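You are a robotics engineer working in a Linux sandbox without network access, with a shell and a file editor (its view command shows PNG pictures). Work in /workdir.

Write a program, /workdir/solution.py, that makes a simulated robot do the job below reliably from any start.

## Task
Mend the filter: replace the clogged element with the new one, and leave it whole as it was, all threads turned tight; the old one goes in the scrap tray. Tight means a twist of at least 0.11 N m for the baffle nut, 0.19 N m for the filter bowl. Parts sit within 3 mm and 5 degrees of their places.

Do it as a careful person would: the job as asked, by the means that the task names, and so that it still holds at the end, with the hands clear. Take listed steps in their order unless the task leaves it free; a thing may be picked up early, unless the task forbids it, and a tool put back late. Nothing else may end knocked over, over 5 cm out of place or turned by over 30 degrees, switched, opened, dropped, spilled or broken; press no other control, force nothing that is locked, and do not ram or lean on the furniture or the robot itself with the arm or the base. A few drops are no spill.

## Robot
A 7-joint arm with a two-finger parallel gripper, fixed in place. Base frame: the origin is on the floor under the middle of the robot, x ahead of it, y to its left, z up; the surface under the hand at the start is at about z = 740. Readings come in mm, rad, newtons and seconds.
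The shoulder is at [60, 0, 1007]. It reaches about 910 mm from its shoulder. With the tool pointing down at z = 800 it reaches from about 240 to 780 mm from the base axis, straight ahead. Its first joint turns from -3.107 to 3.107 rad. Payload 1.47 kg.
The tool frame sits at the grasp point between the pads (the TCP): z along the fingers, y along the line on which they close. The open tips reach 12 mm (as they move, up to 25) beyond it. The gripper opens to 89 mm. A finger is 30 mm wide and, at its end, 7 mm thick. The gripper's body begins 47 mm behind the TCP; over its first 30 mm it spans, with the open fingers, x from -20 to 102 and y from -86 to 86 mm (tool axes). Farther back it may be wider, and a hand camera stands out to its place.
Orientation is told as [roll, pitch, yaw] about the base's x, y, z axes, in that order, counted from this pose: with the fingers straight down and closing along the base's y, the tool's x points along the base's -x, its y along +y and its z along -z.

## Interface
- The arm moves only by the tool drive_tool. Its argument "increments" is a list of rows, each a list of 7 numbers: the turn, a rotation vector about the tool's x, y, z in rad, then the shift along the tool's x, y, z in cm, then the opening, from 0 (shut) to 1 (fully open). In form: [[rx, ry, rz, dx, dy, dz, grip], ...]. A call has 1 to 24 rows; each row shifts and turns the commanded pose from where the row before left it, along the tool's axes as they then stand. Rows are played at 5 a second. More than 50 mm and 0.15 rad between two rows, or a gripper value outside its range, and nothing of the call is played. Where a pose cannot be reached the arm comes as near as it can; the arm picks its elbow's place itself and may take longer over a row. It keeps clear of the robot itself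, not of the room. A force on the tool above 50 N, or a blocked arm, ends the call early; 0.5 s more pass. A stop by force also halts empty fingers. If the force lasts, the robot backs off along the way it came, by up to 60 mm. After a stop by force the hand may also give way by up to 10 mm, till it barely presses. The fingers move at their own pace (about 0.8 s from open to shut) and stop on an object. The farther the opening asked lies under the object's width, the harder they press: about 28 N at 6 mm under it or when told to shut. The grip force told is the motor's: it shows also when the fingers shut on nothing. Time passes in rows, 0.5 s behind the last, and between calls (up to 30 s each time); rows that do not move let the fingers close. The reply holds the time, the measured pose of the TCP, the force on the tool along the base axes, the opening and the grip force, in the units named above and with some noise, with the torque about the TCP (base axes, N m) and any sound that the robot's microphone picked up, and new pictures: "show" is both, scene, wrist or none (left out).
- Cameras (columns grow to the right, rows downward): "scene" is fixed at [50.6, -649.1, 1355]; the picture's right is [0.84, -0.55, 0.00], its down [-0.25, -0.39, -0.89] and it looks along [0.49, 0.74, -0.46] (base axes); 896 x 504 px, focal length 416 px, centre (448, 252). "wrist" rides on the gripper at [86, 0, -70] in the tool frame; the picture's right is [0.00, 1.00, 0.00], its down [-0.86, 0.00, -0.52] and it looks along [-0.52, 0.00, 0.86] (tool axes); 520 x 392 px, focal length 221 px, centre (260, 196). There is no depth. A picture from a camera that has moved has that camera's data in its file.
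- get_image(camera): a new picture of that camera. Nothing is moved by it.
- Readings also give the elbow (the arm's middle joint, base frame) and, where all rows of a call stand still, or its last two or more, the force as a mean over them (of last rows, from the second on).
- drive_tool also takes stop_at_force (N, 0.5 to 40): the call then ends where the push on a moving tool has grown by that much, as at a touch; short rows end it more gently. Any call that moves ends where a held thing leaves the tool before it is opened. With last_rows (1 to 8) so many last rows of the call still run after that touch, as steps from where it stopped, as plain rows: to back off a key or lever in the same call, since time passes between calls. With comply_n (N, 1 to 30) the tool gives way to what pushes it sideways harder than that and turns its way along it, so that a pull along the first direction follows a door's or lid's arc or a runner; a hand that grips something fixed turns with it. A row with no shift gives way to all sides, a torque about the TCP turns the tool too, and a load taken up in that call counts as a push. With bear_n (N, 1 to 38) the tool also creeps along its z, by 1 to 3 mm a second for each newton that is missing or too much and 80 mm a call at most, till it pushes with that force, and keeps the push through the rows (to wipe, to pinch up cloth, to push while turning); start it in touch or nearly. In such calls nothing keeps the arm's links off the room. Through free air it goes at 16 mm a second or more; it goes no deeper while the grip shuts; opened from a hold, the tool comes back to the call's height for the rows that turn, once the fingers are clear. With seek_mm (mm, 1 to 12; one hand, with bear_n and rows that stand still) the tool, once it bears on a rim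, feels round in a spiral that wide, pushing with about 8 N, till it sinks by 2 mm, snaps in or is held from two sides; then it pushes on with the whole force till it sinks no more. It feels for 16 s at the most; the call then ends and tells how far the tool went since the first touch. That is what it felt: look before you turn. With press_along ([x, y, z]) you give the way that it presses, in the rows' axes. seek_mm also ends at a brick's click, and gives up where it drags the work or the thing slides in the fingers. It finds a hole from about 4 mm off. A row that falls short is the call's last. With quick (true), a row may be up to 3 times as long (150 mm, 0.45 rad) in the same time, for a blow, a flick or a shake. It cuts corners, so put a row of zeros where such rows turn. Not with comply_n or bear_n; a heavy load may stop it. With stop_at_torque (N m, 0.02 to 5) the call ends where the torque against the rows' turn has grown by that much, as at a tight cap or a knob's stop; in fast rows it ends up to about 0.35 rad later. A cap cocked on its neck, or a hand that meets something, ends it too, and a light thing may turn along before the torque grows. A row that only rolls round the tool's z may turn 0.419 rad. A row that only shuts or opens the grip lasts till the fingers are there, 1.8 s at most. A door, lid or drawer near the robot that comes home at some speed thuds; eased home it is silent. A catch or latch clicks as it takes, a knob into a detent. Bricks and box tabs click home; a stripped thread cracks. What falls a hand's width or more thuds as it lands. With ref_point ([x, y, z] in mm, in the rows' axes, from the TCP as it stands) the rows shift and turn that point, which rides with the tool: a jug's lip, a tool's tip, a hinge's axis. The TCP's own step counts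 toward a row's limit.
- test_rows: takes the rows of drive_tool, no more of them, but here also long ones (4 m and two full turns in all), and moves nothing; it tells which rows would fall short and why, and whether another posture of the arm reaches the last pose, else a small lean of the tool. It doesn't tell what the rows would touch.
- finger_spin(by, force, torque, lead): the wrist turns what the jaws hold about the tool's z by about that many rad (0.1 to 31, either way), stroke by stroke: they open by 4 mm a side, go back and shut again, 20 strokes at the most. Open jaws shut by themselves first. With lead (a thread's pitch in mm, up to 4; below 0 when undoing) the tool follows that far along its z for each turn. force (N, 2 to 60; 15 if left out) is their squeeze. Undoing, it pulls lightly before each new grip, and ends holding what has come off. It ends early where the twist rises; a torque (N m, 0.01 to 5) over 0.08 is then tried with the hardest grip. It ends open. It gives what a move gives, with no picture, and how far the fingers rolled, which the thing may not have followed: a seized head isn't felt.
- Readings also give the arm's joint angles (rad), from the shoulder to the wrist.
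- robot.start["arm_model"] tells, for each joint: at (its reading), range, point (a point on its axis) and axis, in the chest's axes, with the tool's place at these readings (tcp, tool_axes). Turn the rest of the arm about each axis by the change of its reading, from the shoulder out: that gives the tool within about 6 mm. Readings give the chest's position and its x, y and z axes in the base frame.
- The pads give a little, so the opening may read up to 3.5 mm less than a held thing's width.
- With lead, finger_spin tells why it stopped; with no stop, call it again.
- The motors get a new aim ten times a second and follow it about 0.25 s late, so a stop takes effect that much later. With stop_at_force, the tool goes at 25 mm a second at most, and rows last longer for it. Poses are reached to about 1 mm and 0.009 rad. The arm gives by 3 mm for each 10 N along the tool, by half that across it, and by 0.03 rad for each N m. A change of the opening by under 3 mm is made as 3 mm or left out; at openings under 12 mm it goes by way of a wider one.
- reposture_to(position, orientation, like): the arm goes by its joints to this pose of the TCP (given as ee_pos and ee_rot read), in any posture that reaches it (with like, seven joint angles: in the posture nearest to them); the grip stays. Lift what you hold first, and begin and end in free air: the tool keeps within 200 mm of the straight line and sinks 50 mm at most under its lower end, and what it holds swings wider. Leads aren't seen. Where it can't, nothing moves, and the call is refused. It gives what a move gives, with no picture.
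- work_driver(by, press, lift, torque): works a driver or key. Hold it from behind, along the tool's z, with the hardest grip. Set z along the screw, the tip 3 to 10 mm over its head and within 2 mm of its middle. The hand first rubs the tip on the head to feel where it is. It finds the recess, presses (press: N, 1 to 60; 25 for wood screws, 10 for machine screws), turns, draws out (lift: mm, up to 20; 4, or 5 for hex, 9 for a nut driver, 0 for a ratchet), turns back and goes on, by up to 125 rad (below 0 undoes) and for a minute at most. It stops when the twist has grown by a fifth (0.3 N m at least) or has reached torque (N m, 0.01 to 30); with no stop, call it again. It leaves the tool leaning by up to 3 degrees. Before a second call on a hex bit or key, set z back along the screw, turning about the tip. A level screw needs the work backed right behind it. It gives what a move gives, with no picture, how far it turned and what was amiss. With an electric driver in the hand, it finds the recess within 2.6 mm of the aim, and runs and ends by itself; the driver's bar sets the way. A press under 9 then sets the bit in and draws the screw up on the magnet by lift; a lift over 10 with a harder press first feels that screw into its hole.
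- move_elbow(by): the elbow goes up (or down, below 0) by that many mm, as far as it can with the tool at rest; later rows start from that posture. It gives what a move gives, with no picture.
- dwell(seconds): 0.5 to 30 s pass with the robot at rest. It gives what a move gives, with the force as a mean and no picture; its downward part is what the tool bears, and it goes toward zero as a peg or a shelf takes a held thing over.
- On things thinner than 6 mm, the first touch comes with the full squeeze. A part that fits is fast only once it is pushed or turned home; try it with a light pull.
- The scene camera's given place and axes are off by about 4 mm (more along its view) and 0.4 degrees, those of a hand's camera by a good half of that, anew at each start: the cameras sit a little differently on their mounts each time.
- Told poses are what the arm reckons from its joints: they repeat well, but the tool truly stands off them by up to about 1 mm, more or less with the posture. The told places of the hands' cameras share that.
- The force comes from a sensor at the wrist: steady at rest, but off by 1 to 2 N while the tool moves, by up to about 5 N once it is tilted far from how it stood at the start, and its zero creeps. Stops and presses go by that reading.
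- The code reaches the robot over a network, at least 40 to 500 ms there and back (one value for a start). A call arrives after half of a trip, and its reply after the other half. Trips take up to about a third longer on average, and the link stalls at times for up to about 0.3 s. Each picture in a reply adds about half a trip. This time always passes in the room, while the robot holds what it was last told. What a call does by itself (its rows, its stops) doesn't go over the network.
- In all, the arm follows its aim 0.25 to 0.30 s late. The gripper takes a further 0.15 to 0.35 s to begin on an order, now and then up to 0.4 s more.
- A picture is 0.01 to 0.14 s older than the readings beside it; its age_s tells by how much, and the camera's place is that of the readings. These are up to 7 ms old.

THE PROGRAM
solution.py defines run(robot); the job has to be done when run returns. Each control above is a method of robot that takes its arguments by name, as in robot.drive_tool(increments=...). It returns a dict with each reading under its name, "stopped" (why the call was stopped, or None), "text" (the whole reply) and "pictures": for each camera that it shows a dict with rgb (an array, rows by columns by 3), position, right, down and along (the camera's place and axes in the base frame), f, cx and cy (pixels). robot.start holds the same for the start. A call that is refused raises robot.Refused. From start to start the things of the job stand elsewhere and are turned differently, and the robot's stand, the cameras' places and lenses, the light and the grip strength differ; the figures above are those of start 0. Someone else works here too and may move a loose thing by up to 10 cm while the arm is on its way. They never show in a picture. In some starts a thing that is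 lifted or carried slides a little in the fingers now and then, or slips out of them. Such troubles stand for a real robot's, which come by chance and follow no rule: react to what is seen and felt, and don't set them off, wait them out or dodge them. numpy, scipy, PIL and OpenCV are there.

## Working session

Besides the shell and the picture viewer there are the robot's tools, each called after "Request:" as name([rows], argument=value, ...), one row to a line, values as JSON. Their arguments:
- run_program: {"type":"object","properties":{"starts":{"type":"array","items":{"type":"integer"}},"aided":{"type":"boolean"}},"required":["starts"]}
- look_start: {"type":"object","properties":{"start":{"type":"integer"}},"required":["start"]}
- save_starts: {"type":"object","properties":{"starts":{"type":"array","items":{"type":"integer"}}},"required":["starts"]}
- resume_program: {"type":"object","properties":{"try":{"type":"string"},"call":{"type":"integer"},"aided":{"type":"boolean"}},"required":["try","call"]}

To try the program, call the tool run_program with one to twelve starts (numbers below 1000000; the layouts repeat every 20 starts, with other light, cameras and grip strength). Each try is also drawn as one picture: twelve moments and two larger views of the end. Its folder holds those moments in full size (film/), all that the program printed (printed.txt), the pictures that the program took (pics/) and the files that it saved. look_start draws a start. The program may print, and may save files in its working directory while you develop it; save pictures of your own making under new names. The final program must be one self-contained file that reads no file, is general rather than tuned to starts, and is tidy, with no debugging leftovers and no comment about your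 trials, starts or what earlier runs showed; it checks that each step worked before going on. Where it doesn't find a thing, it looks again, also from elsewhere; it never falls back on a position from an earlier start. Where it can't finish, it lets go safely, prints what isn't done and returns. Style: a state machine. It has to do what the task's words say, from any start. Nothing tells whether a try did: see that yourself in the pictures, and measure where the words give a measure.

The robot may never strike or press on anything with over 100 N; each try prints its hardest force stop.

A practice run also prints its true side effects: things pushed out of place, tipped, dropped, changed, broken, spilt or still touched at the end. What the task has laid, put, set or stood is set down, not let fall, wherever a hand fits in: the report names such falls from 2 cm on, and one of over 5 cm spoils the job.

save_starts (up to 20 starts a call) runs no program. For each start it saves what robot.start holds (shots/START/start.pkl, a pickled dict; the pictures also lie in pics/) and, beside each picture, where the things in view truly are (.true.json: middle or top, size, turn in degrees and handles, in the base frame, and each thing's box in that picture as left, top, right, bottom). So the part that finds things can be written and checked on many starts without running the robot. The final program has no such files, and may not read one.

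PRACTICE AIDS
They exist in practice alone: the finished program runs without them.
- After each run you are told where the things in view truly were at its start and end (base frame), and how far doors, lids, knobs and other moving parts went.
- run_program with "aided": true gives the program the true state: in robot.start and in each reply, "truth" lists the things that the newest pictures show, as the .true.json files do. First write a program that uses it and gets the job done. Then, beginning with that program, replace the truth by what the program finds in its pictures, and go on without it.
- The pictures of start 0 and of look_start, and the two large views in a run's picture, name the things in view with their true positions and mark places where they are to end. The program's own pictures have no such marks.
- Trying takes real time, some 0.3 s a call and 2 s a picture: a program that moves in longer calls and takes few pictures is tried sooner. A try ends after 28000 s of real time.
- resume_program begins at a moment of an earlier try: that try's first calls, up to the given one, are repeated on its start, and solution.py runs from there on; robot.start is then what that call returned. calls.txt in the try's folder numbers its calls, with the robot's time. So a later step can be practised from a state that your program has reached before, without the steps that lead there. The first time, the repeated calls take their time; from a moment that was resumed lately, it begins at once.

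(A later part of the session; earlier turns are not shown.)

Request:
run_program(starts=[0,1,2,3,4,5,6,7,8,9], aided=true)

```text
start 0: the program ran to its end; ended at 116 s after 42 calls; force stops 0; side effects: none; picture: runs/009_start0/film.png
truly, at the start (base frame, mm): new element middle [407.0, 313.0, 759.0], turned 60.0 degrees; baffle nut middle [550.0, 250.0, 846.0], turned -90.0 degrees; filter bowl middle [550.0, 250.0, 838.0], turned -90.0 degrees; clogged element middle [550.0, 250.0, 819.0], turned -90.0 degrees; scrap top [545.0, 450.0, 744.0], turned -90.0 degrees; gripper finger middle [550.0, -98.0, 770.0], turned -90.0 degrees; arm plate middle [530.0, -220.0, 780.0], turned -87.0 degrees; knurled nut middle [625.0, -95.0, 755.0], turned -90.0 degrees; servo drive middle [625.0, -220.0, 764.0], turned -92.0 degrees
truly, at the end (base frame, mm): new element middle [364.0, 84.0, 759.0], turned -83.0 degrees; baffle nut middle [550.0, 250.0, 846.0], turned -90.0 degrees; filter bowl middle [550.0, 250.0, 838.0], turned -90.0 degrees; clogged element middle [550.0, 250.0, 819.0], turned -90.0 degrees; gripper finger middle [550.0, -98.0, 770.0], turned -90.0 degrees; knurled nut middle [625.0, -95.0, 755.0], turned -90.0 degrees; arm plate middle [530.0, -220.0, 780.0], turned -87.0 degrees; servo drive middle [625.0, -220.0, 764.0], turned -92.0 degrees
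] w 27.6 g 24.6 j3,7 2.253 0.485 
   IN HAND (array([ 0.8,  0.6, 23.6]), 0, -71.0) 27.6
e_down t=84.5 p [362.8, 154.3, 805.4] r [0.001, -0.004, -2.67] F [0.0, 0.2, -0.2] T [-0.03, 0.0, 0.01] w 27.6 g 25.0 j3,7 1.805 0.459 
   IN HAND (array([ 0.6, -0.6, 23.4]), 0, -71.0) 27.6
move t=87.4 p [363.1, 154.4, 782.3] r [0.001, -0.004, -2.67] F [-0.1, 0.4, 0.4] T [-0.04, 0.01, 0.01] w 27.6 g 25.3 j3,7 1.609 0.428 STOP stopped in row 10: the force on the tool changed by as much as was asked; the commanded po
jaws t=89.0 p [363.1, 154.1, 782.3] r [0.001, -0.004, -2.672] F [0.0, 0.2, 0.0] T [-0.03, 0.0, 0.0] w 48.7 g 0.0 j3,7 1.611 0.428 
e_put t=90.9 p [362.5, 154.3, 950.1] r [0.0, 0.002, -2.672] F [0.1, 0.5, 0.4] T [-0.06, -0.03, 0.0] w 48.7 g 0.1 j3,7 2.271 0.487 
e_high t=92.4 p [362.3, 154.2, 949.5] r [0.0, 0.002, -2.672] F [-0.2, 0.1, -0.1] T [-0.01, -0.03, 0.01] w 48.7 g 0.1 j3,7 2.269 0.487 
e_low t=98.2 p [363.2, 153.5, 839.9] r [0.0, 0.002, -2.672] F [0.0, 0.0, 0.2] T [0.0, -0.01, 0.0] w 48.7 g 0.2 j3,7 1.977 0.487 
move t=99.6 p [363.0, 153.6, 814.5] r [0.002, 0.002, -2.672] F [0.1, 0.1, 0.3] T [-0.02, 0.02, 0.01] w 48.7 g 0.1 j3,7 1.871 0.461 
move t=101.8 p [362.8, 152.9, 781.5] r [0.0, 0.002, -2.672] F [-0.1, 0.2, 0.2] T [-0.02, -0.02, 0.01] w 48.7 g 0.0 j3,7 1.618 0.417 
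jaws t=103.5 p [362.7, 153.0, 781.6] r [0.0, 0.002, -2.672] F [-0.1, 0.1, 0.4] T [-0.02, -0.01, 0.01] w 27.6 g 25.3 j3,7 1.62 0.417 
e_lift t=105.6 p [362.5, 153.1, 945.2] r [0.0, 0.002, -2.672] F [0.0, 0.3, 0.0] T [-0.04, 0.01, 0.01] w 27.6 g 24.8 j3,7 2.262 0.483 
   IN HAND (array([ 0.8, -0.6, 23.2]), 0, -71.0) 27.6
e_carry t=107.2 p [361.9, 84.4, 945.2] r [0.002, -0.002, -2.87] F [-0.1, 0.1, -0.2] T [-0.01, -0.02, 0.01] w 27.6 g 25.4 j3,7 2.299 0.545 
   IN HAND (array([ 1.3, -0.3, 22.2]), 0, -82.0) 27.6
e_down t=109.3 p [362.7, 83.9, 805.1] r [0.002, 0.002, -2.868] F [-0.2, 0.1, 0.0] T [-0.01, -0.03, 0.0] w 27.6 g 24.4 j3,7 1.869 0.578 
   IN HAND (array([ 1.2,  0.2, 23.1]), 0, -82.0) 27.6
move t=112.2 p [362.9, 84.1, 781.6] r [0.002, 0.002, -2.868] F [-0.2, 0.4, -0.2] T [-0.07, -0.03, 0.01] w 27.6 g 25.1 j3,7 1.721 0.576 STOP stopped in row 10: the force on the tool changed by as much as was asked; the commanded po
jaws t=114.0 p [362.7, 83.9, 781.6] r [0.002, 0.002, -2.868] F [-0.3, 0.3, 0.2] T [-0.05, -0.05, 0.01] w 48.7 g 0.1 j3,7 1.721 0.576 
e_put t=115.9 p [362.6, 83.9, 949.8] r [0.002, 0.005, -2.868] F [-0.2, 0.4, 0.1] T [-0.05, -0.02, 0.0] w 48.7 g 0.0 j3,7 2.307 0.545

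start 1: the program ran to its end; ended at 108 s after 43 calls; force stops 0; side effects: none; picture: runs/009_start1/film.png
truly, at the start (base frame, mm): new element middle [400.0, 171.0, 759.0], turned 117.0 degrees; baffle nut middle [550.0, 200.0, 846.0], turned -90.0 degrees; filter bowl middle [550.0, 200.0, 838.0], turned -90.0 degrees; clogged element middle [550.0, 200.0, 819.0], turned -90.0 degrees; scrap top [545.0, 400.0, 744.0], turned -90.0 degrees
truly, at the end (base frame, mm): new element middle [374.0, 58.0, 759.0], turned -48.0 degrees; baffle nut middle [550.0, 200.0, 846.0], turned -90.0 degrees; filter bowl middle [550.0, 200.0, 838.0], turned -90.0 degrees; clogged element middle [550.0, 200.0, 819.0], turned -90.0 degrees; scrap top [545.0, 400.0, 744.0], turned -90.0 degrees; gripper finger middle [550.0, -148.0, 770.0], turned -90.0 degrees; knurled nut middle [625.0, -145.0, 755.0], turned -90.0 degrees; arm plate middle [530.0, -270.0, 780.0], turned -87.0 degrees; scrap tray middle [545.0, 400.0, 755.0], turned -90.0 degrees
28.1 g 24.9 j3,7 0.052 -0.023 
   IN HAND (array([-0.1,  0. , 23.4]), 0, -36.0) 28.1
e_down t=80.3 p [374.1, 128.1, 804.8] r [-0.002, 0.003, -2.754] F [0.0, 0.0, 0.0] T [0.01, 0.0, 0.01] w 28.1 g 24.5 j3,7 0.068 -0.016 
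   IN HAND (array([-0.2,  0.1, 22.8]), 0, -36.0) 28.1
move t=83.0 p [374.8, 128.3, 781.9] r [-0.002, 0.003, -2.754] F [0.0, -0.1, 0.7] T [0.01, 0.02, 0.0] w 28.1 g 25.3 j3,7 0.07 -0.009 STOP stopped in row 10: the force on the tool changed by as much as was asked; the commanded po
jaws t=84.5 p [374.8, 128.3, 781.9] r [-0.002, 0.003, -2.754] F [0.1, -0.2, 0.0] T [0.03, 0.02, -0.01] w 48.7 g 0.1 j3,7 0.07 -0.009 
e_put t=86.2 p [375.1, 128.8, 950.0] r [-0.002, 0.003, -2.756] F [0.2, -0.2, 0.3] T [0.02, 0.04, 0.01] w 48.7 g 0.0 j3,7 0.065 -0.026 
e_high t=87.3 p [375.2, 128.9, 949.9] r [-0.002, 0.0, -2.756] F [0.2, -0.1, -0.1] T [0.02, 0.03, 0.0] w 48.7 g 0.1 j3,7 0.063 -0.028 
e_low t=92.9 p [374.3, 128.1, 840.1] r [-0.002, 0.0, -2.756] F [0.2, -0.2, 0.1] T [0.05, 0.03, 0.0] w 48.7 g 0.0 j3,7 0.077 -0.023 
move t=94.1 p [375.1, 128.3, 815.0] r [-0.002, 0.0, -2.756] F [0.1, -0.2, 0.0] T [0.03, 0.03, -0.01] w 48.7 g 0.1 j3,7 0.08 -0.019 
move t=96.0 p [375.3, 128.5, 781.3] r [-0.002, -0.002, -2.756] F [0.1, 0.0, 0.1] T [0.0, 0.03, 0.01] w 48.7 g 0.1 j3,7 0.082 -0.009 
jaws t=97.3 p [375.3, 128.5, 781.4] r [-0.002, 0.0, -2.756] F [0.2, -0.1, 0.1] T [0.01, 0.05, 0.0] w 28.1 g 25.1 j3,7 0.082 -0.009 
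e_lift t=99.2 p [375.1, 128.1, 944.9] r [-0.003, -0.002, -2.756] F [0.0, -0.1, -0.1] T [0.01, 0.02, -0.01] w 28.1 g 25.2 j3,7 0.073 -0.031 
   IN HAND (array([-0.1,  0.1, 22.9]), 0, -36.0) 28.1
e_carry t=100.6 p [375.0, 58.6, 944.8] r [0.003, 0.0, -2.96] F [-0.1, 0.1, 0.1] T [-0.01, 0.01, -0.02] w 28.1 g 25.1 j3,7 -0.007 0.009 
   IN HAND (array([-1.1,  0.3, 22.8]), 0, -48.0) 28.1
e_down t=102.4 p [374.3, 59.3, 804.7] r [0.003, 0.0, -2.958] F [0.0, -0.1, -0.1] T [0.03, 0.01, -0.01] w 28.1 g 25.0 j3,7 -0.003 0.009 
   IN HAND (array([-0.3,  0.2, 22.7]), 0, -48.0) 28.1
move t=105.1 p [374.7, 58.4, 781.6] r [0.002, -0.002, -2.958] F [0.2, -0.2, 0.7] T [0.02, 0.06, 0.0] w 28.1 g 24.6 j3,7 -0.003 0.007 STOP stopped in row 10: the force on the tool changed by as much as was asked; the commanded po
jaws t=106.4 p [374.7, 58.5, 781.5] r [0.002, -0.002, -2.958] F [0.2, -0.1, 0.1] T [0.02, 0.04, 0.0] w 48.7 g 0.0 j3,7 -0.003 0.007 
e_put t=108.1 p [375.0, 58.2, 950.2] r [0.003, 0.002, -2.958] F [0.3, -0.1, 0.0] T [0.02, 0.06, 0.0] w 48.7 g 0.0 j3,7 0.0 0.002

start 2: the program ran to its end; ended at 98 s after 42 calls; force stops 0; side effects: none; picture: runs/009_start2/film.png
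truly, at the start (base frame, mm): new element middle [719.0, 26.0, 759.0], turned -151.0 degrees; baffle nut middle [650.0, -50.0, 846.0], turned -90.0 degrees; filter bowl middle [650.0, -50.0, 838.0], turned -90.0 degrees; clogged element middle [650.0, -50.0, 819.0], turned -90.0 degrees; scrap top [645.0, 150.0, 744.0], turned -90.0 degrees
truly, at the end (base frame, mm): new element middle [399.0, -100.0, 759.0], turned 147.0 degrees; baffle nut middle [650.0, -50.0, 846.0], turned -90.0 degrees; filter bowl middle [650.0, -50.0, 838.0], turned -90.0 degrees; clogged element middle [650.0, -50.0, 819.0], turned -90.0 degrees; scrap top [645.0, 150.0, 744.0], turned -90.0 degrees; scrap tray middle [645.0, 150.0, 755.0], turned -90.0 degrees; gripper finger middle [650.0, -398.0, 770.0], turned -90.0 degrees
, 0.01] w 27.3 g 25.3 j3,7 0.386 -0.175 
   IN HAND (array([ 2.2,  1.5, 23.7]), 1, 158.0) 27.3
e_down t=71.6 p [398.3, -29.3, 804.3] r [-0.002, -0.002, 3.063] F [-0.1, -0.1, 0.1] T [0.0, 0.0, 0.01] w 27.3 g 25.0 j3,7 0.461 -0.086 
   IN HAND (array([ 1.9,  1.6, 23.3]), 1, 158.0) 27.3
move t=74.2 p [398.4, -28.8, 781.7] r [0.0, -0.002, 3.063] F [0.0, -0.2, 1.0] T [-0.01, 0.01, 0.01] w 27.3 g 25.0 j3,7 0.464 -0.033 STOP stopped in row 10: the force on the tool changed by as much as was asked; the commanded po
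jaws t=75.7 p [398.4, -28.8, 781.7] r [0.0, -0.002, 3.063] F [-0.1, 0.0, 0.1] T [-0.01, 0.01, 0.01] w 49.1 g 0.0 j3,7 0.464 -0.033 
e_put t=77.3 p [397.9, -29.2, 949.8] r [-0.002, 0.002, 3.063] F [-0.2, 0.2, 0.0] T [-0.05, -0.01, 0.01] w 49.1 g 0.0 j3,7 0.351 -0.161 
e_high t=78.4 p [399.1, -30.7, 950.2] r [-0.002, 0.0, 3.054] F [-0.2, 0.0, 0.0] T [-0.01, -0.02, 0.01] w 49.1 g 0.0 j3,7 0.351 -0.154 
e_low t=83.9 p [399.1, -29.8, 840.3] r [-0.002, 0.0, 3.054] F [0.1, -0.1, 0.1] T [0.01, 0.02, 0.01] w 49.1 g 0.0 j3,7 0.401 -0.11 
move t=85.0 p [399.7, -30.2, 814.8] r [-0.002, -0.002, 3.054] F [0.0, -0.1, 0.1] T [0.01, 0.01, 0.01] w 49.1 g 0.0 j3,7 0.414 -0.082 
move t=86.9 p [399.4, -30.3, 781.9] r [0.0, -0.002, 3.053] F [-0.1, -0.1, 0.3] T [0.0, 0.0, 0.02] w 49.1 g 0.0 j3,7 0.421 -0.023 
jaws t=88.1 p [399.4, -30.2, 782.0] r [0.0, -0.002, 3.053] F [-0.1, -0.1, 0.3] T [-0.01, 0.01, 0.02] w 27.3 g 25.0 j3,7 0.421 -0.023 
e_lift t=90.0 p [399.4, -30.9, 945.7] r [-0.002, 0.0, 3.054] F [-0.1, -0.1, -0.3] T [0.0, 0.0, 0.0] w 27.3 g 25.0 j3,7 0.372 -0.161 
   IN HAND (array([ 0.7,  1.1, 23.7]), 0, 159.0) 27.3
e_carry t=91.2 p [397.5, -99.7, 944.9] r [-0.002, 0.007, 2.857] F [-0.1, 0.1, -0.1] T [-0.02, -0.01, 0.01] w 27.3 g 25.0 j3,7 0.288 -0.115 
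   IN HAND (array([ 0.7,  1.2, 23.9]), 1, 147.0) 27.3
e_down t=92.9 p [398.1, -98.9, 805.0] r [-0.002, 0.005, 2.857] F [0.0, 0.0, -0.1] T [-0.02, 0.0, 0.02] w 27.3 g 25.0 j3,7 0.328 -0.04 
   IN HAND (array([ 0.1,  1.1, 23. ]), 1, 147.0) 27.3
move t=95.5 p [398.6, -99.0, 782.0] r [0.0, 0.005, 2.857] F [0.2, -0.2, 0.7] T [0.0, 0.02, 0.01] w 27.3 g 25.1 j3,7 0.326 0.0 STOP stopped in row 10: the force on the tool changed by as much as was asked; the commanded po
jaws t=96.8 p [398.6, -98.9, 782.0] r [0.0, 0.005, 2.857] F [-0.1, -0.2, 0.1] T [0.01, 0.0, 0.01] w 49.1 g 0.1 j3,7 0.326 0.0 
e_put t=98.4 p [398.7, -98.7, 949.8] r [-0.003, -0.004, 2.857] F [0.4, 0.0, -0.5] T [-0.03, 0.08, 0.01] w 49.1 g 0.2 j3,7 0.257 -0.096

start 3: the program ran to its end; ended at 97 s after 42 calls; force stops 0; side effects: none; picture: runs/009_start3/film.png
truly, at the start (base frame, mm): new element middle [485.0, 250.0, 759.0], turned 96.0 degrees; baffle nut middle [424.0, 495.0, 846.0], turned -45.0 degrees; filter bowl middle [424.0, 495.0, 838.0], turned -45.0 degrees; clogged element middle [424.0, 495.0, 819.0], turned -45.0 degrees; scrap top [279.0, 633.0, 744.0], turned -45.0 degrees; gripper finger middle [670.0, 249.0, 770.0], turned -45.0 degrees
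truly, at the end (base frame, mm): new element middle [262.0, 267.0, 759.0], turned 119.0 degrees; baffle nut middle [424.0, 495.0, 846.0], turned -45.0 degrees; filter bowl middle [424.0, 495.0, 838.0], turned -45.0 degrees; clogged element middle [424.0, 495.0, 819.0], turned -45.0 degrees; gripper finger middle [670.0, 249.0, 770.0], turned -45.0 degrees
.004, -2.203] F [0.0, -0.1, 0.6] T [-0.01, 0.0, -0.01] w 27.7 g 24.6 j3,7 -1.562 -0.616 STOP stopped in row 10: the force on the tool changed by as much as was asked; the commanded po
jaws t=75.0 p [260.9, 273.6, 782.2] r [0.0, 0.004, -2.203] F [0.0, 0.1, 0.3] T [-0.03, 0.01, -0.01] w 49.0 g 0.0 j3,7 -1.566 -0.616 
e_put t=76.7 p [260.9, 274.1, 950.3] r [0.002, 0.001, -2.201] F [-0.5, 0.3, 0.2] T [-0.03, -0.04, -0.02] w 49.0 g 0.1 j3,7 -2.264 -0.487 
e_high t=77.7 p [261.5, 274.3, 950.1] r [-0.001, -0.002, -2.201] F [-0.1, 0.2, 0.2] T [-0.03, -0.01, -0.01] w 49.0 g 0.1 j3,7 -2.264 -0.487 
e_low t=83.2 p [261.6, 274.0, 840.5] r [-0.001, -0.002, -2.201] F [-0.2, 0.1, 0.3] T [-0.02, -0.02, 0.0] w 49.0 g 0.1 j3,7 -1.864 -0.627 
move t=84.2 p [261.3, 273.3, 815.2] r [-0.002, -0.002, -2.202] F [0.1, 0.2, 0.3] T [-0.02, 0.02, -0.01] w 49.0 g 0.0 j3,7 -1.752 -0.644 
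move t=86.1 p [261.4, 274.2, 781.8] r [-0.002, -0.002, -2.201] F [-0.3, 0.7, 0.6] T [-0.09, -0.03, -0.01] w 49.0 g 0.0 j3,7 -1.552 -0.674 
jaws t=87.5 p [261.4, 273.8, 782.1] r [-0.002, -0.002, -2.201] F [0.0, 0.2, 0.2] T [-0.03, 0.0, 0.0] w 27.7 g 25.0 j3,7 -1.555 -0.674 
e_lift t=89.3 p [261.2, 273.9, 945.0] r [-0.002, -0.002, -2.201] F [0.0, 0.3, -0.1] T [-0.04, 0.01, -0.01] w 27.7 g 24.9 j3,7 -2.257 -0.485 
   IN HAND (array([ 1.4,  0. , 23. ]), 0, 120.0) 27.7
e_carry t=90.2 p [261.9, 266.9, 944.9] r [-0.002, -0.002, -2.219] F [0.0, 0.2, 0.1] T [-0.04, 0.0, -0.01] w 27.7 g 24.7 j3,7 -2.274 -0.489 
     > out of reach, approached as far as the arm can: row 1 (row 1: the arm would meet the robot's body; short by 28.0 mm and 0.052 rad)
   IN HAND (array([ 1.6,  0.3, 22.9]), 0, 119.0) 27.7
e_down t=91.8 p [261.8, 267.0, 805.0] r [-0.002, -0.002, -2.219] F [0.1, 0.2, 0.1] T [-0.02, 0.02, -0.01] w 27.7 g 24.6 j3,7 -1.742 -0.6 
   IN HAND (array([ 1. , -0.4, 23. ]), 0, 119.0) 27.7
move t=94.4 p [261.7, 266.2, 781.9] r [-0.002, -0.002, -2.219] F [0.0, 0.2, 0.3] T [-0.05, 0.0, -0.01] w 27.7 g 25.0 j3,7 -1.59 -0.616 STOP stopped in row 10: the force on the tool changed by as much as was asked; the commanded po
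jaws t=95.6 p [261.7, 266.2, 781.9] r [-0.002, -0.002, -2.219] F [0.0, 0.2, 0.2] T [-0.03, 0.0, -0.01] w 49.0 g 0.1 j3,7 -1.59 -0.616 
e_put t=97.3 p [261.2, 227.5, 888.3] r [-0.002, 0.0, -2.219] F [0.0, 0.2, 0.1] T [-0.04, 0.0, -0.02] w 49.0 g 0.1 j3,7 -2.234 -0.611 
     > out of reach, approached as far as the arm can: row 4 (row 4: the arm would meet the robot's body; short by 30.0 mm and 0.0 rad)

start 4: the program ran to its end; ended at 106 s after 43 calls; force stops 0; side effects: none; picture: runs/009_start4/film.png
truly, at the start (base frame, mm): new element middle [671.0, 61.0, 759.0], turned 142.0 degrees; baffle nut middle [600.0, 200.0, 846.0], turned -90.0 degrees; filter bowl middle [600.0, 200.0, 838.0], turned -90.0 degrees; clogged element middle [600.0, 200.0, 819.0], turned -90.0 degrees; scrap top [595.0, 400.0, 744.0], turned -90.0 degrees; scrap tray middle [595.0, 400.0, 755.0], turned -90.0 degrees
truly, at the end (base frame, mm): new element middle [379.0, 48.0, 759.0], turned -148.0 degrees; baffle nut middle [600.0, 200.0, 846.0], turned -90.0 degrees; filter bowl middle [600.0, 200.0, 838.0], turned -90.0 degrees; clogged element middle [600.0, 200.0, 819.0], turned -90.0 degrees; scrap top [595.0, 400.0, 744.0], turned -90.0 degrees
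 0.365 
   IN HAND (array([ 1. ,  0.8, 22.4]), 0, -135.0) 28.1
e_down t=78.2 p [377.7, 117.1, 804.7] r [0.002, 0.003, -2.793] F [-0.1, 0.1, 0.0] T [-0.02, -0.01, -0.01] w 28.1 g 24.8 j3,7 -0.998 0.241 
   IN HAND (array([ 1.1,  0.5, 22.7]), 0, -135.0) 28.1
move t=80.9 p [377.8, 117.7, 781.7] r [0.002, 0.003, -2.791] F [0.0, 0.1, 1.2] T [-0.05, 0.01, -0.01] w 28.1 g 24.4 j3,7 -1.061 0.11 STOP stopped in row 10: the force on the tool changed by as much as was asked; the commanded po
jaws t=82.4 p [377.7, 117.7, 781.7] r [0.002, 0.003, -2.791] F [0.1, 0.0, -0.1] T [-0.01, 0.01, -0.02] w 48.7 g 0.1 j3,7 -1.061 0.11 
e_put t=84.1 p [379.5, 117.7, 950.7] r [0.0, 0.005, -2.793] F [0.0, 0.2, 0.0] T [0.0, 0.01, -0.02] w 48.7 g 0.0 j3,7 -0.724 0.36 
e_high t=85.3 p [379.4, 117.9, 950.3] r [-0.002, 0.0, -2.791] F [0.0, 0.2, -0.1] T [-0.01, 0.01, -0.01] w 48.7 g 0.1 j3,7 -0.726 0.358 
e_low t=90.9 p [378.8, 117.7, 840.5] r [-0.002, 0.0, -2.791] F [0.0, 0.2, 0.1] T [-0.03, 0.0, -0.03] w 48.7 g 0.0 j3,7 -0.909 0.305 
move t=92.0 p [379.4, 117.5, 814.4] r [-0.002, -0.002, -2.784] F [0.0, 0.2, 0.2] T [-0.02, 0.0, -0.01] w 48.7 g 0.0 j3,7 -0.974 0.243 
move t=94.0 p [378.9, 117.5, 782.3] r [-0.002, -0.002, -2.784] F [0.0, 0.3, -0.1] T [-0.05, -0.01, -0.02] w 48.7 g 0.1 j3,7 -1.058 0.086 
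jaws t=95.5 p [378.9, 117.6, 782.4] r [-0.002, 0.0, -2.786] F [0.1, 0.2, 0.2] T [-0.03, 0.01, -0.03] w 27.5 g 25.2 j3,7 -1.056 0.086 
e_lift t=97.4 p [379.6, 117.5, 945.3] r [-0.002, -0.002, -2.786] F [0.1, 0.3, -0.4] T [-0.04, 0.0, -0.01] w 27.5 g 25.0 j3,7 -0.75 0.363 
   IN HAND (array([ 0.2,  0.7, 23.3]), 0, -135.0) 27.5
e_carry t=98.8 p [379.1, 46.8, 945.4] r [-0.001, 0.0, -2.993] F [0.3, 0.5, -0.4] T [-0.06, 0.03, -0.02] w 27.5 g 25.5 j3,7 -0.763 0.433 
   IN HAND (array([-0.1, -0.2, 23.4]), 0, -147.0) 27.5
e_down t=100.6 p [379.3, 47.9, 805.2] r [-0.001, 0.0, -2.992] F [0.1, 0.2, -0.2] T [-0.03, 0.01, -0.02] w 27.5 g 24.5 j3,7 -1.11 0.38 
   IN HAND (array([ 0.7,  0. , 23.2]), 0, -147.0) 27.5
move t=103.3 p [378.9, 48.5, 782.3] r [-0.001, 0.0, -2.992] F [0.1, 0.3, -0.1] T [-0.01, 0.0, -0.01] w 27.5 g 24.7 j3,7 -1.223 0.304 STOP stopped in row 10: the force on the tool changed by as much as was asked; the commanded po
jaws t=104.6 p [379.0, 48.4, 782.2] r [-0.001, 0.0, -2.992] F [0.1, 0.1, -0.2] T [-0.02, 0.0, -0.02] w 48.7 g 0.1 j3,7 -1.223 0.304 
e_put t=106.3 p [379.0, 47.2, 949.2] r [-0.001, 0.002, -2.992] F [0.2, 0.5, -0.3] T [-0.05, 0.02, -0.01] w 48.7 g 0.1 j3,7 -0.757 0.433

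start 5: the program ran to its end; ended at 106 s after 43 calls; force stops 0; side effects: none; picture: runs/009_start5/film.png
truly, at the start (base frame, mm): new element middle [525.0, 111.0, 759.0], turned -129.0 degrees; baffle nut middle [600.0, 250.0, 846.0], turned -90.0 degrees; filter bowl middle [600.0, 250.0, 838.0], turned -90.0 degrees; clogged element middle [600.0, 250.0, 819.0], turned -90.0 degrees; scrap top [595.0, 450.0, 744.0], turned -90.0 degrees; gripper finger middle [600.0, -98.0, 770.0], turned -90.0 degrees
truly, at the end (base frame, mm): new element middle [370.0, 71.0, 759.0], turned 0.0 degrees; baffle nut middle [600.0, 250.0, 846.0], turned -90.0 degrees; filter bowl middle [600.0, 250.0, 838.0], turned -90.0 degrees; clogged element middle [600.0, 250.0, 819.0], turned -90.0 degrees; gripper finger middle [600.0, -98.0, 770.0], turned -90.0 degrees; knurled nut middle [675.0, -95.0, 755.0], turned -90.0 degrees; arm plate middle [580.0, -220.0, 780.0], turned -87.0 degrees
5, -0.002, -2.71] F [-0.1, 0.3, 0.9] T [-0.03, 0.0, 0.0] w 27.2 g 24.6 j3,7 -1.29 0.41 
   IN HAND (array([-0.3,  1.9, 22.4]), 0, 12.0) 27.2
move t=81.0 p [368.8, 143.2, 781.5] r [0.003, -0.002, -2.709] F [0.0, 0.0, 1.7] T [0.04, 0.03, 0.01] w 27.2 g 24.7 j3,7 -1.494 0.328 STOP stopped in row 10: the force on the tool changed by as much as was asked; the commanded po
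jaws t=82.3 p [368.8, 143.0, 781.5] r [0.003, -0.002, -2.709] F [0.0, -0.1, 1.2] T [0.01, 0.01, 0.0] w 48.4 g 0.0 j3,7 -1.494 0.328 
e_put t=84.1 p [368.8, 142.3, 950.3] r [0.0, -0.002, -2.71] F [0.2, -0.2, 0.5] T [0.02, 0.05, 0.0] w 48.4 g 0.0 j3,7 -0.845 0.452 
e_high t=85.2 p [369.0, 141.0, 950.2] r [0.0, -0.004, -2.71] F [0.0, -0.3, 0.9] T [0.04, 0.0, 0.0] w 48.4 g 0.0 j3,7 -0.846 0.449 
e_low t=90.6 p [368.9, 140.8, 839.6] r [-0.002, -0.005, -2.709] F [0.5, -0.1, 0.8] T [0.02, 0.07, 0.0] w 48.4 g 0.1 j3,7 -1.114 0.426 
MOVED {'name': 'new element', 'centre': [305.0, 150.0, 759.0], 'size': [28.0, 28.0, 38.0], 'yaw': 12.0, 'tilt': 0, 'foot_top_z': [740.0, 778.0]}
move t=91.9 p [304.8, 149.6, 815.2] r [0.0, 0.0, -2.71] F [0.1, 0.1, 1.0] T [-0.02, 0.02, 0.01] w 48.4 g 0.0 j3,7 -0.976 0.6 
move t=93.9 p [305.6, 149.3, 782.3] r [0.0, -0.002, -2.709] F [0.1, -0.2, 0.8] T [0.02, 0.0, 0.01] w 48.4 g 0.0 j3,7 -1.091 0.562 
jaws t=95.3 p [305.5, 149.3, 782.2] r [0.0, -0.002, -2.709] F [-0.1, -0.2, 1.0] T [0.03, -0.02, 0.0] w 27.2 g 25.0 j3,7 -1.091 0.562 
e_lift t=97.1 p [304.9, 149.5, 945.2] r [0.001, 0.0, -2.711] F [-0.2, 0.0, 0.3] T [0.0, -0.02, -0.01] w 27.2 g 25.2 j3,7 -0.684 0.592 
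   IN HAND (array([-0.1,  0.5, 23.2]), 0, 11.0) 27.2
e_carry t=98.6 p [368.9, 71.9, 945.0] r [-0.002, -0.002, -2.909] F [-0.2, -0.2, 0.6] T [0.03, -0.03, 0.0] w 27.2 g 24.4 j3,7 -0.852 0.532 
   IN HAND (array([-0.1,  0.9, 23. ]), 0, 0.0) 27.2
e_down t=100.3 p [368.9, 72.1, 804.8] r [-0.002, 0.0, -2.909] F [0.4, -0.4, 0.8] T [0.05, 0.06, 0.01] w 27.2 g 25.0 j3,7 -1.276 0.555 
   IN HAND (array([-0.2,  1.1, 22.8]), 0, 0.0) 27.2
move t=103.0 p [369.1, 73.0, 781.5] r [-0.002, -0.002, -2.909] F [-0.1, -0.1, 1.3] T [0.02, 0.0, 0.0] w 27.2 g 25.1 j3,7 -1.422 0.538 STOP stopped in row 10: the force on the tool changed by as much as was asked; the commanded po
jaws t=104.4 p [369.1, 73.0, 781.5] r [-0.002, -0.002, -2.909] F [0.0, -0.2, 0.9] T [0.03, 0.01, 0.0] w 49.2 g 0.0 j3,7 -1.422 0.538 
e_put t=106.1 p [366.6, 72.6, 950.5] r [0.0, 0.003, -2.912] F [-0.4, 0.6, 0.6] T [-0.08, -0.05, 0.01] w 49.2 g 0.0 j3,7 -0.824 0.532

start 6: the program ran to its end; ended at 116 s after 43 calls; force stops 0; side effects: none; picture: runs/009_start6/film.png
truly, at the start (base frame, mm): new element middle [450.0, 220.0, 759.0], turned -110.0 degrees; baffle nut middle [550.0, 250.0, 846.0], turned -90.0 degrees; filter bowl middle [550.0, 250.0, 838.0], turned -90.0 degrees; clogged element middle [550.0, 250.0, 819.0], turned -90.0 degrees; scrap top [545.0, 450.0, 744.0], turned -90.0 degrees
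truly, at the end (base frame, mm): new element middle [363.0, 85.0, 759.0], turned 88.0 degrees; baffle nut middle [550.0, 250.0, 846.0], turned -90.0 degrees; filter bowl middle [550.0, 250.0, 838.0], turned -90.0 degrees; clogged element middle [550.0, 250.0, 819.0], turned -90.0 degrees; scrap top [545.0, 450.0, 744.0], turned -90.0 degrees; gripper finger middle [550.0, -98.0, 770.0], turned -90.0 degrees; knurled nut middle [625.0, -95.0, 755.0], turned -90.0 degrees; arm plate middle [530.0, -220.0, 780.0], turned -87.0 degrees; servo drive middle [625.0, -220.0, 764.0], turned -92.0 degrees
01] w 27.1 g 24.8 j3,7 -0.033 0.021 
   IN HAND (array([-0.3, -0.7, 23.1]), 0, 99.0) 27.1
e_down t=84.9 p [362.4, 154.0, 804.9] r [0.005, -0.002, -2.674] F [-0.1, -0.2, 0.0] T [0.04, -0.02, 0.01] w 27.1 g 25.3 j3,7 -0.028 0.017 
   IN HAND (array([-0.3, -0.3, 22.9]), 0, 99.0) 27.1
move t=87.8 p [362.9, 154.4, 782.1] r [0.005, -0.004, -2.674] F [-0.1, -0.1, 0.9] T [0.02, -0.01, 0.0] w 27.1 g 25.0 j3,7 -0.024 0.016 STOP stopped in row 10: the force on the tool changed by as much as was asked; the commanded po
jaws t=89.4 p [362.9, 154.4, 782.1] r [0.005, -0.004, -2.674] F [0.0, 0.0, 0.2] T [0.0, -0.01, 0.01] w 49.2 g 0.1 j3,7 -0.026 0.016 
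e_put t=91.2 p [361.7, 153.6, 950.2] r [0.0, 0.004, -2.674] F [0.4, -0.4, 0.0] T [0.06, 0.05, 0.01] w 49.2 g 0.0 j3,7 -0.012 0.007 
e_high t=92.7 p [362.5, 153.1, 949.8] r [0.0, 0.0, -2.673] F [0.0, -0.1, -0.2] T [0.02, -0.01, 0.01] w 49.2 g 0.1 j3,7 -0.014 0.005 
e_low t=98.4 p [362.0, 153.6, 839.8] r [0.0, 0.0, -2.673] F [0.2, -0.2, 0.1] T [0.02, 0.03, 0.01] w 49.2 g 0.0 j3,7 -0.009 0.003 
move t=99.8 p [362.8, 153.9, 815.3] r [0.0, 0.0, -2.673] F [0.1, -0.1, -0.1] T [0.02, 0.01, 0.02] w 49.2 g 0.0 j3,7 -0.007 0.002 
move t=101.9 p [361.9, 154.1, 781.1] r [0.0, -0.002, -2.673] F [0.2, 0.0, 0.0] T [0.01, 0.01, 0.01] w 49.2 g 0.1 j3,7 -0.003 0.002 
jaws t=103.6 p [362.0, 154.2, 781.3] r [0.0, 0.0, -2.673] F [0.1, -0.2, 0.1] T [0.03, 0.02, 0.01] w 27.1 g 25.5 j3,7 -0.003 0.002 
e_lift t=105.6 p [362.3, 153.0, 945.1] r [0.0, 0.0, -2.673] F [0.4, -0.2, 0.0] T [0.04, 0.05, 0.0] w 27.1 g 24.5 j3,7 0.005 -0.002 
   IN HAND (array([ 1.1, -0.6, 23.1]), 0, 100.0) 27.1
e_carry t=107.1 p [361.5, 83.5, 944.3] r [-0.002, 0.002, -2.871] F [0.3, 0.2, -0.2] T [-0.03, 0.04, 0.02] w 27.1 g 25.5 j3,7 -0.099 0.047 
   IN HAND (array([ 0.6, -0.3, 22.3]), 0, 88.0) 27.1
e_down t=109.1 p [361.8, 83.9, 805.0] r [-0.002, 0.002, -2.869] F [0.2, -0.1, -0.1] T [0.02, 0.03, 0.01] w 27.1 g 25.0 j3,7 -0.115 0.026 
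   IN HAND (array([ 1.1,  0.3, 23. ]), 0, 88.0) 27.1
move t=112.0 p [362.1, 84.8, 781.5] r [-0.002, 0.002, -2.869] F [0.1, -0.4, 0.3] T [0.07, 0.01, 0.01] w 27.1 g 24.6 j3,7 -0.115 0.017 STOP stopped in row 10: the force on the tool changed by as much as was asked; the commanded po
jaws t=113.6 p [362.1, 84.8, 781.5] r [-0.002, 0.002, -2.869] F [0.3, -0.4, 0.3] T [0.07, 0.04, 0.01] w 49.2 g 0.0 j3,7 -0.115 0.017 
e_put t=115.6 p [362.7, 83.7, 950.4] r [-0.002, 0.005, -2.871] F [0.1, -0.2, 0.4] T [0.03, 0.0, 0.01] w 49.2 g 0.1 j3,7 -0.08 0.037

start 7: the program ran to its end; ended at 109 s after 43 calls; force stops 0; side effects: none; picture: runs/009_start7/film.png
truly, at the start (base frame, mm): new element middle [494.0, 327.0, 759.0], turned 119.0 degrees; baffle nut middle [650.0, 250.0, 846.0], turned -90.0 degrees; filter bowl middle [650.0, 250.0, 838.0], turned -90.0 degrees; clogged element middle [650.0, 250.0, 819.0], turned -90.0 degrees; scrap top [645.0, 450.0, 744.0], turned -90.0 degrees
truly, at the end (base frame, mm): new element middle [373.0, 62.0, 759.0], turned 86.0 degrees; baffle nut middle [650.0, 250.0, 846.0], turned -90.0 degrees; filter bowl middle [650.0, 250.0, 838.0], turned -90.0 degrees; clogged element middle [650.0, 250.0, 819.0], turned -90.0 degrees; gripper finger middle [650.0, -98.0, 770.0], turned -90.0 degrees; knurled nut middle [725.0, -95.0, 755.0], turned -90.0 degrees; arm plate middle [630.0, -220.0, 780.0], turned -87.0 degrees
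0.0] w 27.0 g 25.2 j3,7 -0.105 0.04 
   IN HAND (array([ 0.2,  0.2, 23.1]), 0, 98.0) 27.0
e_down t=78.8 p [372.5, 131.8, 805.0] r [0.0, -0.002, -2.739] F [-0.4, 0.2, 0.0] T [-0.04, -0.05, 0.01] w 27.0 g 24.9 j3,7 -0.113 0.014 
   IN HAND (array([ 0.6,  0. , 23. ]), 0, 98.0) 27.0
move t=81.7 p [372.2, 132.6, 781.5] r [0.0, -0.002, -2.739] F [-0.5, 0.4, 0.6] T [-0.05, -0.05, 0.01] w 27.0 g 24.5 j3,7 -0.11 0.003 STOP stopped in row 10: the force on the tool changed by as much as was asked; the commanded po
jaws t=83.3 p [372.3, 132.6, 781.4] r [0.0, -0.002, -2.739] F [-0.3, 0.2, 0.0] T [-0.03, -0.03, 0.01] w 49.0 g 0.0 j3,7 -0.11 0.003 
e_put t=85.1 p [373.0, 132.2, 949.7] r [0.0, 0.0, -2.74] F [-0.6, 0.4, -0.1] T [-0.07, -0.08, 0.0] w 49.0 g 0.1 j3,7 -0.08 0.03 
e_high t=86.4 p [373.4, 132.5, 950.1] r [0.0, -0.002, -2.739] F [-0.4, 0.3, 0.0] T [-0.04, -0.07, 0.0] w 49.0 g 0.0 j3,7 -0.08 0.03 
e_low t=92.2 p [373.3, 132.7, 840.2] r [0.0, -0.002, -2.739] F [-0.6, 0.2, 0.2] T [-0.04, -0.09, 0.0] w 49.0 g 0.0 j3,7 -0.084 0.019 
move t=93.5 p [373.5, 132.5, 815.2] r [0.0, -0.002, -2.739] F [-0.3, 0.1, 0.1] T [-0.02, -0.05, 0.0] w 49.0 g 0.1 j3,7 -0.084 0.012 
move t=95.7 p [373.4, 132.7, 781.5] r [0.0, -0.003, -2.739] F [-0.5, 0.3, 0.0] T [-0.04, -0.08, 0.0] w 49.0 g 0.1 j3,7 -0.082 0.0 
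jaws t=97.3 p [373.4, 132.7, 781.6] r [0.0, -0.002, -2.739] F [-0.6, 0.2, 0.0] T [-0.03, -0.08, 0.01] w 27.0 g 25.2 j3,7 -0.082 0.0 
e_lift t=99.3 p [373.8, 132.6, 945.0] r [0.0, -0.003, -2.739] F [-0.4, 0.3, -0.2] T [-0.05, -0.07, 0.0] w 27.0 g 25.2 j3,7 -0.093 0.035 
   IN HAND (array([-0.9,  0.2, 23. ]), 0, 98.0) 27.0
e_carry t=100.8 p [372.9, 62.0, 944.6] r [0.004, 0.0, -2.942] F [-0.3, 0.4, -0.2] T [-0.06, -0.05, 0.0] w 27.0 g 25.1 j3,7 -0.162 0.079 
   IN HAND (array([-0.9, -0.3, 22.6]), 0, 86.0) 27.0
e_down t=102.8 p [372.7, 61.6, 804.7] r [0.002, 0.0, -2.942] F [-0.5, 0.4, 0.0] T [-0.07, -0.07, 0.01] w 27.0 g 25.1 j3,7 -0.194 0.049 
   IN HAND (array([-0.8,  0.4, 22.7]), 0, 86.0) 27.0
move t=105.7 p [373.0, 62.3, 781.6] r [0.002, 0.0, -2.942] F [-0.5, -0.2, 0.3] T [0.03, -0.06, 0.0] w 27.0 g 24.9 j3,7 -0.195 0.031 STOP stopped in row 10: the force on the tool changed by as much as was asked; the commanded po
jaws t=107.3 p [373.1, 62.3, 781.6] r [0.002, 0.0, -2.942] F [-0.4, -0.2, 0.1] T [0.03, -0.06, 0.0] w 49.0 g 0.2 j3,7 -0.195 0.031 
e_put t=109.1 p [373.5, 61.9, 950.2] r [0.002, 0.002, -2.942] F [-0.1, 0.1, -0.3] T [-0.01, -0.02, 0.0] w 49.0 g 0.1 j3,7 -0.141 0.068

start 8: the program ran to its end; ended at 100 s after 31 calls; force stops 0; side effects: none; picture: runs/009_start8/film.png
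truly, at the start (base frame, mm): new element middle [630.0, 166.0, 759.0], turned -177.0 degrees; baffle nut middle [550.0, 150.0, 846.0], turned -90.0 degrees; filter bowl middle [550.0, 150.0, 838.0], turned -90.0 degrees; clogged element middle [550.0, 150.0, 819.0], turned -90.0 degrees; scrap top [545.0, 350.0, 744.0], turned -90.0 degrees; scrap tray middle [545.0, 350.0, 755.0], turned -90.0 degrees
truly, at the end (base frame, mm): new element middle [382.0, 118.0, 754.0], turned 140.0 degrees; baffle nut middle [550.0, 150.0, 846.0], turned -90.0 degrees; filter bowl middle [550.0, 150.0, 838.0], turned -90.0 degrees; clogged element middle [550.0, 150.0, 819.0], turned -90.0 degrees; scrap top [545.0, 350.0, 744.0], turned -90.0 degrees; scrap tray middle [545.0, 350.0, 755.0], turned -90.0 degrees; leaflet middle [803.0, 257.0, 873.0], turned -84.0 degrees
7 -0.658 -0.115 
   IN HAND (array([-0. , -0.6, 25.1]), 0, -177.0) 27.6
e_carry t=57.7 p [385.5, 169.3, 947.0] r [0.0, 0.002, -2.66] F [0.3, -0.1, 0.2] T [0.02, 0.05, 0.0] w 27.6 g 23.9 j3,7 -0.574 0.197 
   IN HAND (array([ 0.7, -0.4, 25. ]), 0, -161.0) 27.6
e_down t=59.9 p [385.9, 169.1, 806.5] r [0.0, 0.002, -2.662] F [0.0, -0.3, 0.0] T [0.04, 0.0, 0.0] w 27.6 g 23.7 j3,7 -0.658 0.033 
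   IN HAND (array([-0. ,  0.1, 24.5]), 0, -161.0) 27.6
move t=63.1 p [385.6, 169.2, 783.6] r [-0.002, 0.0, -2.66] F [0.1, -0.3, 1.0] T [0.03, 0.05, 0.01] w 27.6 g 23.2 j3,7 -0.642 -0.047 STOP stopped in row 10: the force on the tool changed by as much as was asked; the commanded po
jaws t=64.8 p [385.8, 169.2, 783.6] r [0.0, 0.002, -2.66] F [0.3, -0.6, 0.4] T [0.09, 0.04, 0.01] w 48.8 g 0.1 j3,7 -0.642 -0.047 
e_put t=66.8 p [384.5, 169.2, 950.4] r [0.0, 0.005, -2.662] F [0.3, -0.3, 0.0] T [0.04, 0.06, 0.01] w 48.8 g 0.1 j3,7 -0.548 0.194 
e_high t=72.0 p [385.5, 169.2, 950.1] r [0.002, 0.0, -0.119] F [0.1, -0.1, 0.1] T [0.01, 0.01, 0.0] w 48.8 g 0.1 j3,7 -0.96 -2.094 
e_low t=78.0 p [385.5, 168.7, 840.2] r [0.0, 0.0, -0.12] F [0.1, -0.2, 0.4] T [0.03, 0.03, 0.01] w 48.8 g 0.1 j3,7 -1.274 -2.128 
move t=79.6 p [385.6, 168.7, 815.8] r [0.0, 0.0, -0.12] F [0.2, -0.4, 0.2] T [0.06, 0.03, 0.01] w 48.8 g 0.0 j3,7 -1.419 -2.161 
move t=81.9 p [385.7, 168.2, 781.6] r [0.0, 0.0, -0.12] F [0.3, -0.3, 0.5] T [0.04, 0.04, 0.0] w 48.8 g 0.0 j3,7 -1.782 -2.159 
jaws t=83.7 p [385.8, 168.2, 781.9] r [0.0, -0.002, -0.12] F [0.0, -0.2, 0.6] T [0.03, 0.0, 0.01] w 28.0 g 24.1 j3,7 -1.78 -2.159 
e_lift t=85.9 p [385.2, 168.7, 944.8] r [0.0, 0.0, -0.119] F [0.1, -0.3, -0.1] T [0.03, 0.02, 0.01] w 28.0 g 24.4 j3,7 -0.944 -2.115 
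   IN HAND (array([ 0.2,  0.3, 22.8]), 0, -161.0) 28.0
e_carry t=90.2 p [384.3, 116.1, 945.5] r [0.003, 0.001, -2.187] F [0.4, -0.5, 0.4] T [0.07, 0.07, 0.0] w 17.6 g 0.1 j3,7 -0.593 -0.349 STOP stopped in row 16: the held thing left the tool; the commanded pose is now the measured on
     > heard: thud
   IN HAND (array([  0. ,  -3.5, 191.5]), 90, 140.0) 17.6
e_high t=93.3 p [381.9, 117.8, 949.8] r [0.003, 0.002, -2.791] F [0.0, -0.6, 0.1] T [0.07, 0.0, 0.0] w 48.8 g 0.1 j3,7 -0.461 0.202 
e_low t=99.3 p [382.0, 117.2, 840.3] r [0.003, 0.002, -2.791] F [0.2, -0.4, 0.1] T [0.05, 0.03, 0.01] w 48.8 g 0.0 j3,7 -0.565 0.157 
tilted {'name': 'new element', 'centre': [382.0, 118.0, 754.0], 'size': [28.0, 28.0, 38.0], 'yaw': 140.0, 'tilt': 90, 'foot_top_z': [735.0, 773.0]}

start 9: the program ran to its end; ended at 61 s after 19 calls; force stops 0; side effects: none; picture: runs/009_start9/film.png
truly, at the start (base frame, mm): new element middle [401.0, 299.0, 759.0], turned 43.0 degrees; baffle nut middle [550.0, 350.0, 846.0], turned -90.0 degrees; filter bowl middle [550.0, 350.0, 838.0], turned -90.0 degrees; clogged element middle [550.0, 350.0, 819.0], turned -90.0 degrees; scrap top [545.0, 550.0, 744.0], turned -90.0 degrees; gripper finger middle [550.0, 2.0, 770.0], turned -90.0 degrees; knurled nut middle [625.0, 5.0, 755.0], turned -90.0 degrees; arm plate middle [530.0, -120.0, 780.0], turned -87.0 degrees
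truly, at the end (base frame, mm): new element middle [308.0, 375.0, 754.0], turned -162.0 degrees; baffle nut middle [550.0, 350.0, 846.0], turned -90.0 degrees; filter bowl middle [550.0, 350.0, 838.0], turned -90.0 degrees; clogged element middle [550.0, 350.0, 819.0], turned -90.0 degrees; scrap top [545.0, 550.0, 744.0], turned -90.0 degrees; scrap tray middle [545.0, 550.0, 755.0], turned -90.0 degrees
0.8] r [-0.002, -0.004, -2.52] F [0.0, 0.0, -0.3] T [0.01, 0.0, 0.0] w 88.8 g 0.1 j3,7 -0.988 -0.3 
ring t=18.1 p [550.2, 350.2, 931.4] r [0.002, 0.0, 1.407] F [-0.2, 0.0, -0.2] T [0.0, -0.03, 0.01] w 88.8 g 0.0 j3,7 -1.326 1.864 
ring t=21.5 p [549.8, 350.1, 930.7] r [0.002, -0.002, 2.974] F [-0.1, 0.0, -0.4] T [0.0, -0.03, 0.0] w 88.8 g 0.0 j3,7 -1.115 0.386 
ring t=25.0 p [550.1, 349.8, 931.1] r [0.002, -0.002, -1.735] F [-0.1, -0.1, -0.3] T [0.01, -0.01, 0.01] w 88.8 g 0.1 j3,7 -0.848 -1.073 
ring t=28.4 p [550.5, 350.2, 931.0] r [-0.002, 0.004, -0.161] F [-0.2, 0.1, -0.5] T [-0.01, -0.02, 0.01] w 88.8 g 0.1 j3,7 -0.559 -2.541 
move t=32.5 p [549.9, 350.2, 951.6] r [0.0, 0.003, -2.518] F [-0.4, 0.4, -0.2] T [-0.05, -0.06, 0.0] w 88.8 g 0.1 j3,7 -1.004 -0.339 
e_high t=37.3 p [401.1, 298.8, 951.9] r [0.0, -0.002, 0.18] F [-0.1, 0.3, -0.5] T [-0.04, -0.01, 0.0] w 48.8 g 0.0 j3,7 -0.726 -2.573 
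e_low t=42.8 p [401.0, 298.2, 841.7] r [0.0, -0.002, 0.18] F [-0.3, 0.0, -0.2] T [0.0, -0.04, 0.01] w 48.8 g 0.0 j3,7 -0.777 -2.738 
move t=43.8 p [401.3, 299.1, 816.3] r [0.0, -0.002, 0.18] F [-0.3, 0.2, -0.3] T [-0.03, -0.04, 0.0] w 48.8 g 0.1 j3,7 -0.731 -2.794 
move t=45.7 p [400.7, 299.2, 782.9] r [0.0, 0.0, 0.18] F [-0.2, 0.0, -0.3] T [0.0, -0.02, 0.01] w 48.8 g 0.0 j3,7 -0.656 -2.862 
jaws t=47.1 p [400.9, 299.3, 783.0] r [0.0, -0.002, 0.18] F [-0.1, 0.0, -0.5] T [-0.01, -0.02, 0.02] w 28.0 g 25.3 j3,7 -0.656 -2.861 
e_lift t=48.9 p [401.3, 298.4, 946.1] r [0.0, -0.002, 0.18] F [-0.2, 0.0, -0.8] T [0.0, -0.02, 0.0] w 28.0 g 25.2 j3,7 -0.719 -2.576 
   IN HAND (array([ 0.4, -0.3, 24.1]), 0, 43.0) 28.0
e_carry t=53.3 p [336.2, 267.6, 946.6] r [0.0, 0.002, -2.375] F [0.1, 0.2, -0.6] T [-0.01, 0.03, 0.0] w 18.0 g 0.1 j3,7 -0.447 0.124 STOP stopped in row 20: the held thing left the tool; the commanded pose is now the measured on
     > heard: thud
   IN HAND (array([ 34.7, -58.4, 182.7]), 166, 122.0) 18.0
e_high t=54.8 p [320.8, 334.8, 950.0] r [0.0, -0.002, -2.234] F [-0.3, -0.1, -0.5] T [0.02, -0.05, -0.01] w 48.8 g 0.1 j3,7 -0.393 0.051 
MOVED {'name': 'new element', 'centre': [308.0, 375.0, 754.0], 'size': [28.0, 28.0, 38.0], 'yaw': -162.0, 'tilt': 90, 'foot_top_z': [737.0, 771.0]}
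e_low t=60.6 p [307.6, 374.9, 839.9] r [0.0, 0.0, -2.234] F [-0.1, 0.0, -0.2] T [0.01, -0.02, 0.01] w 48.8 g 0.1 j3,7 -0.333 0.031 
tilted {'name': 'new element', 'centre': [308.0, 375.0, 754.0], 'size': [28.0, 28.0, 38.0], 'yaw': -162.0, 'tilt': 90, 'foot_top_z': [737.0, 771.0]}
```

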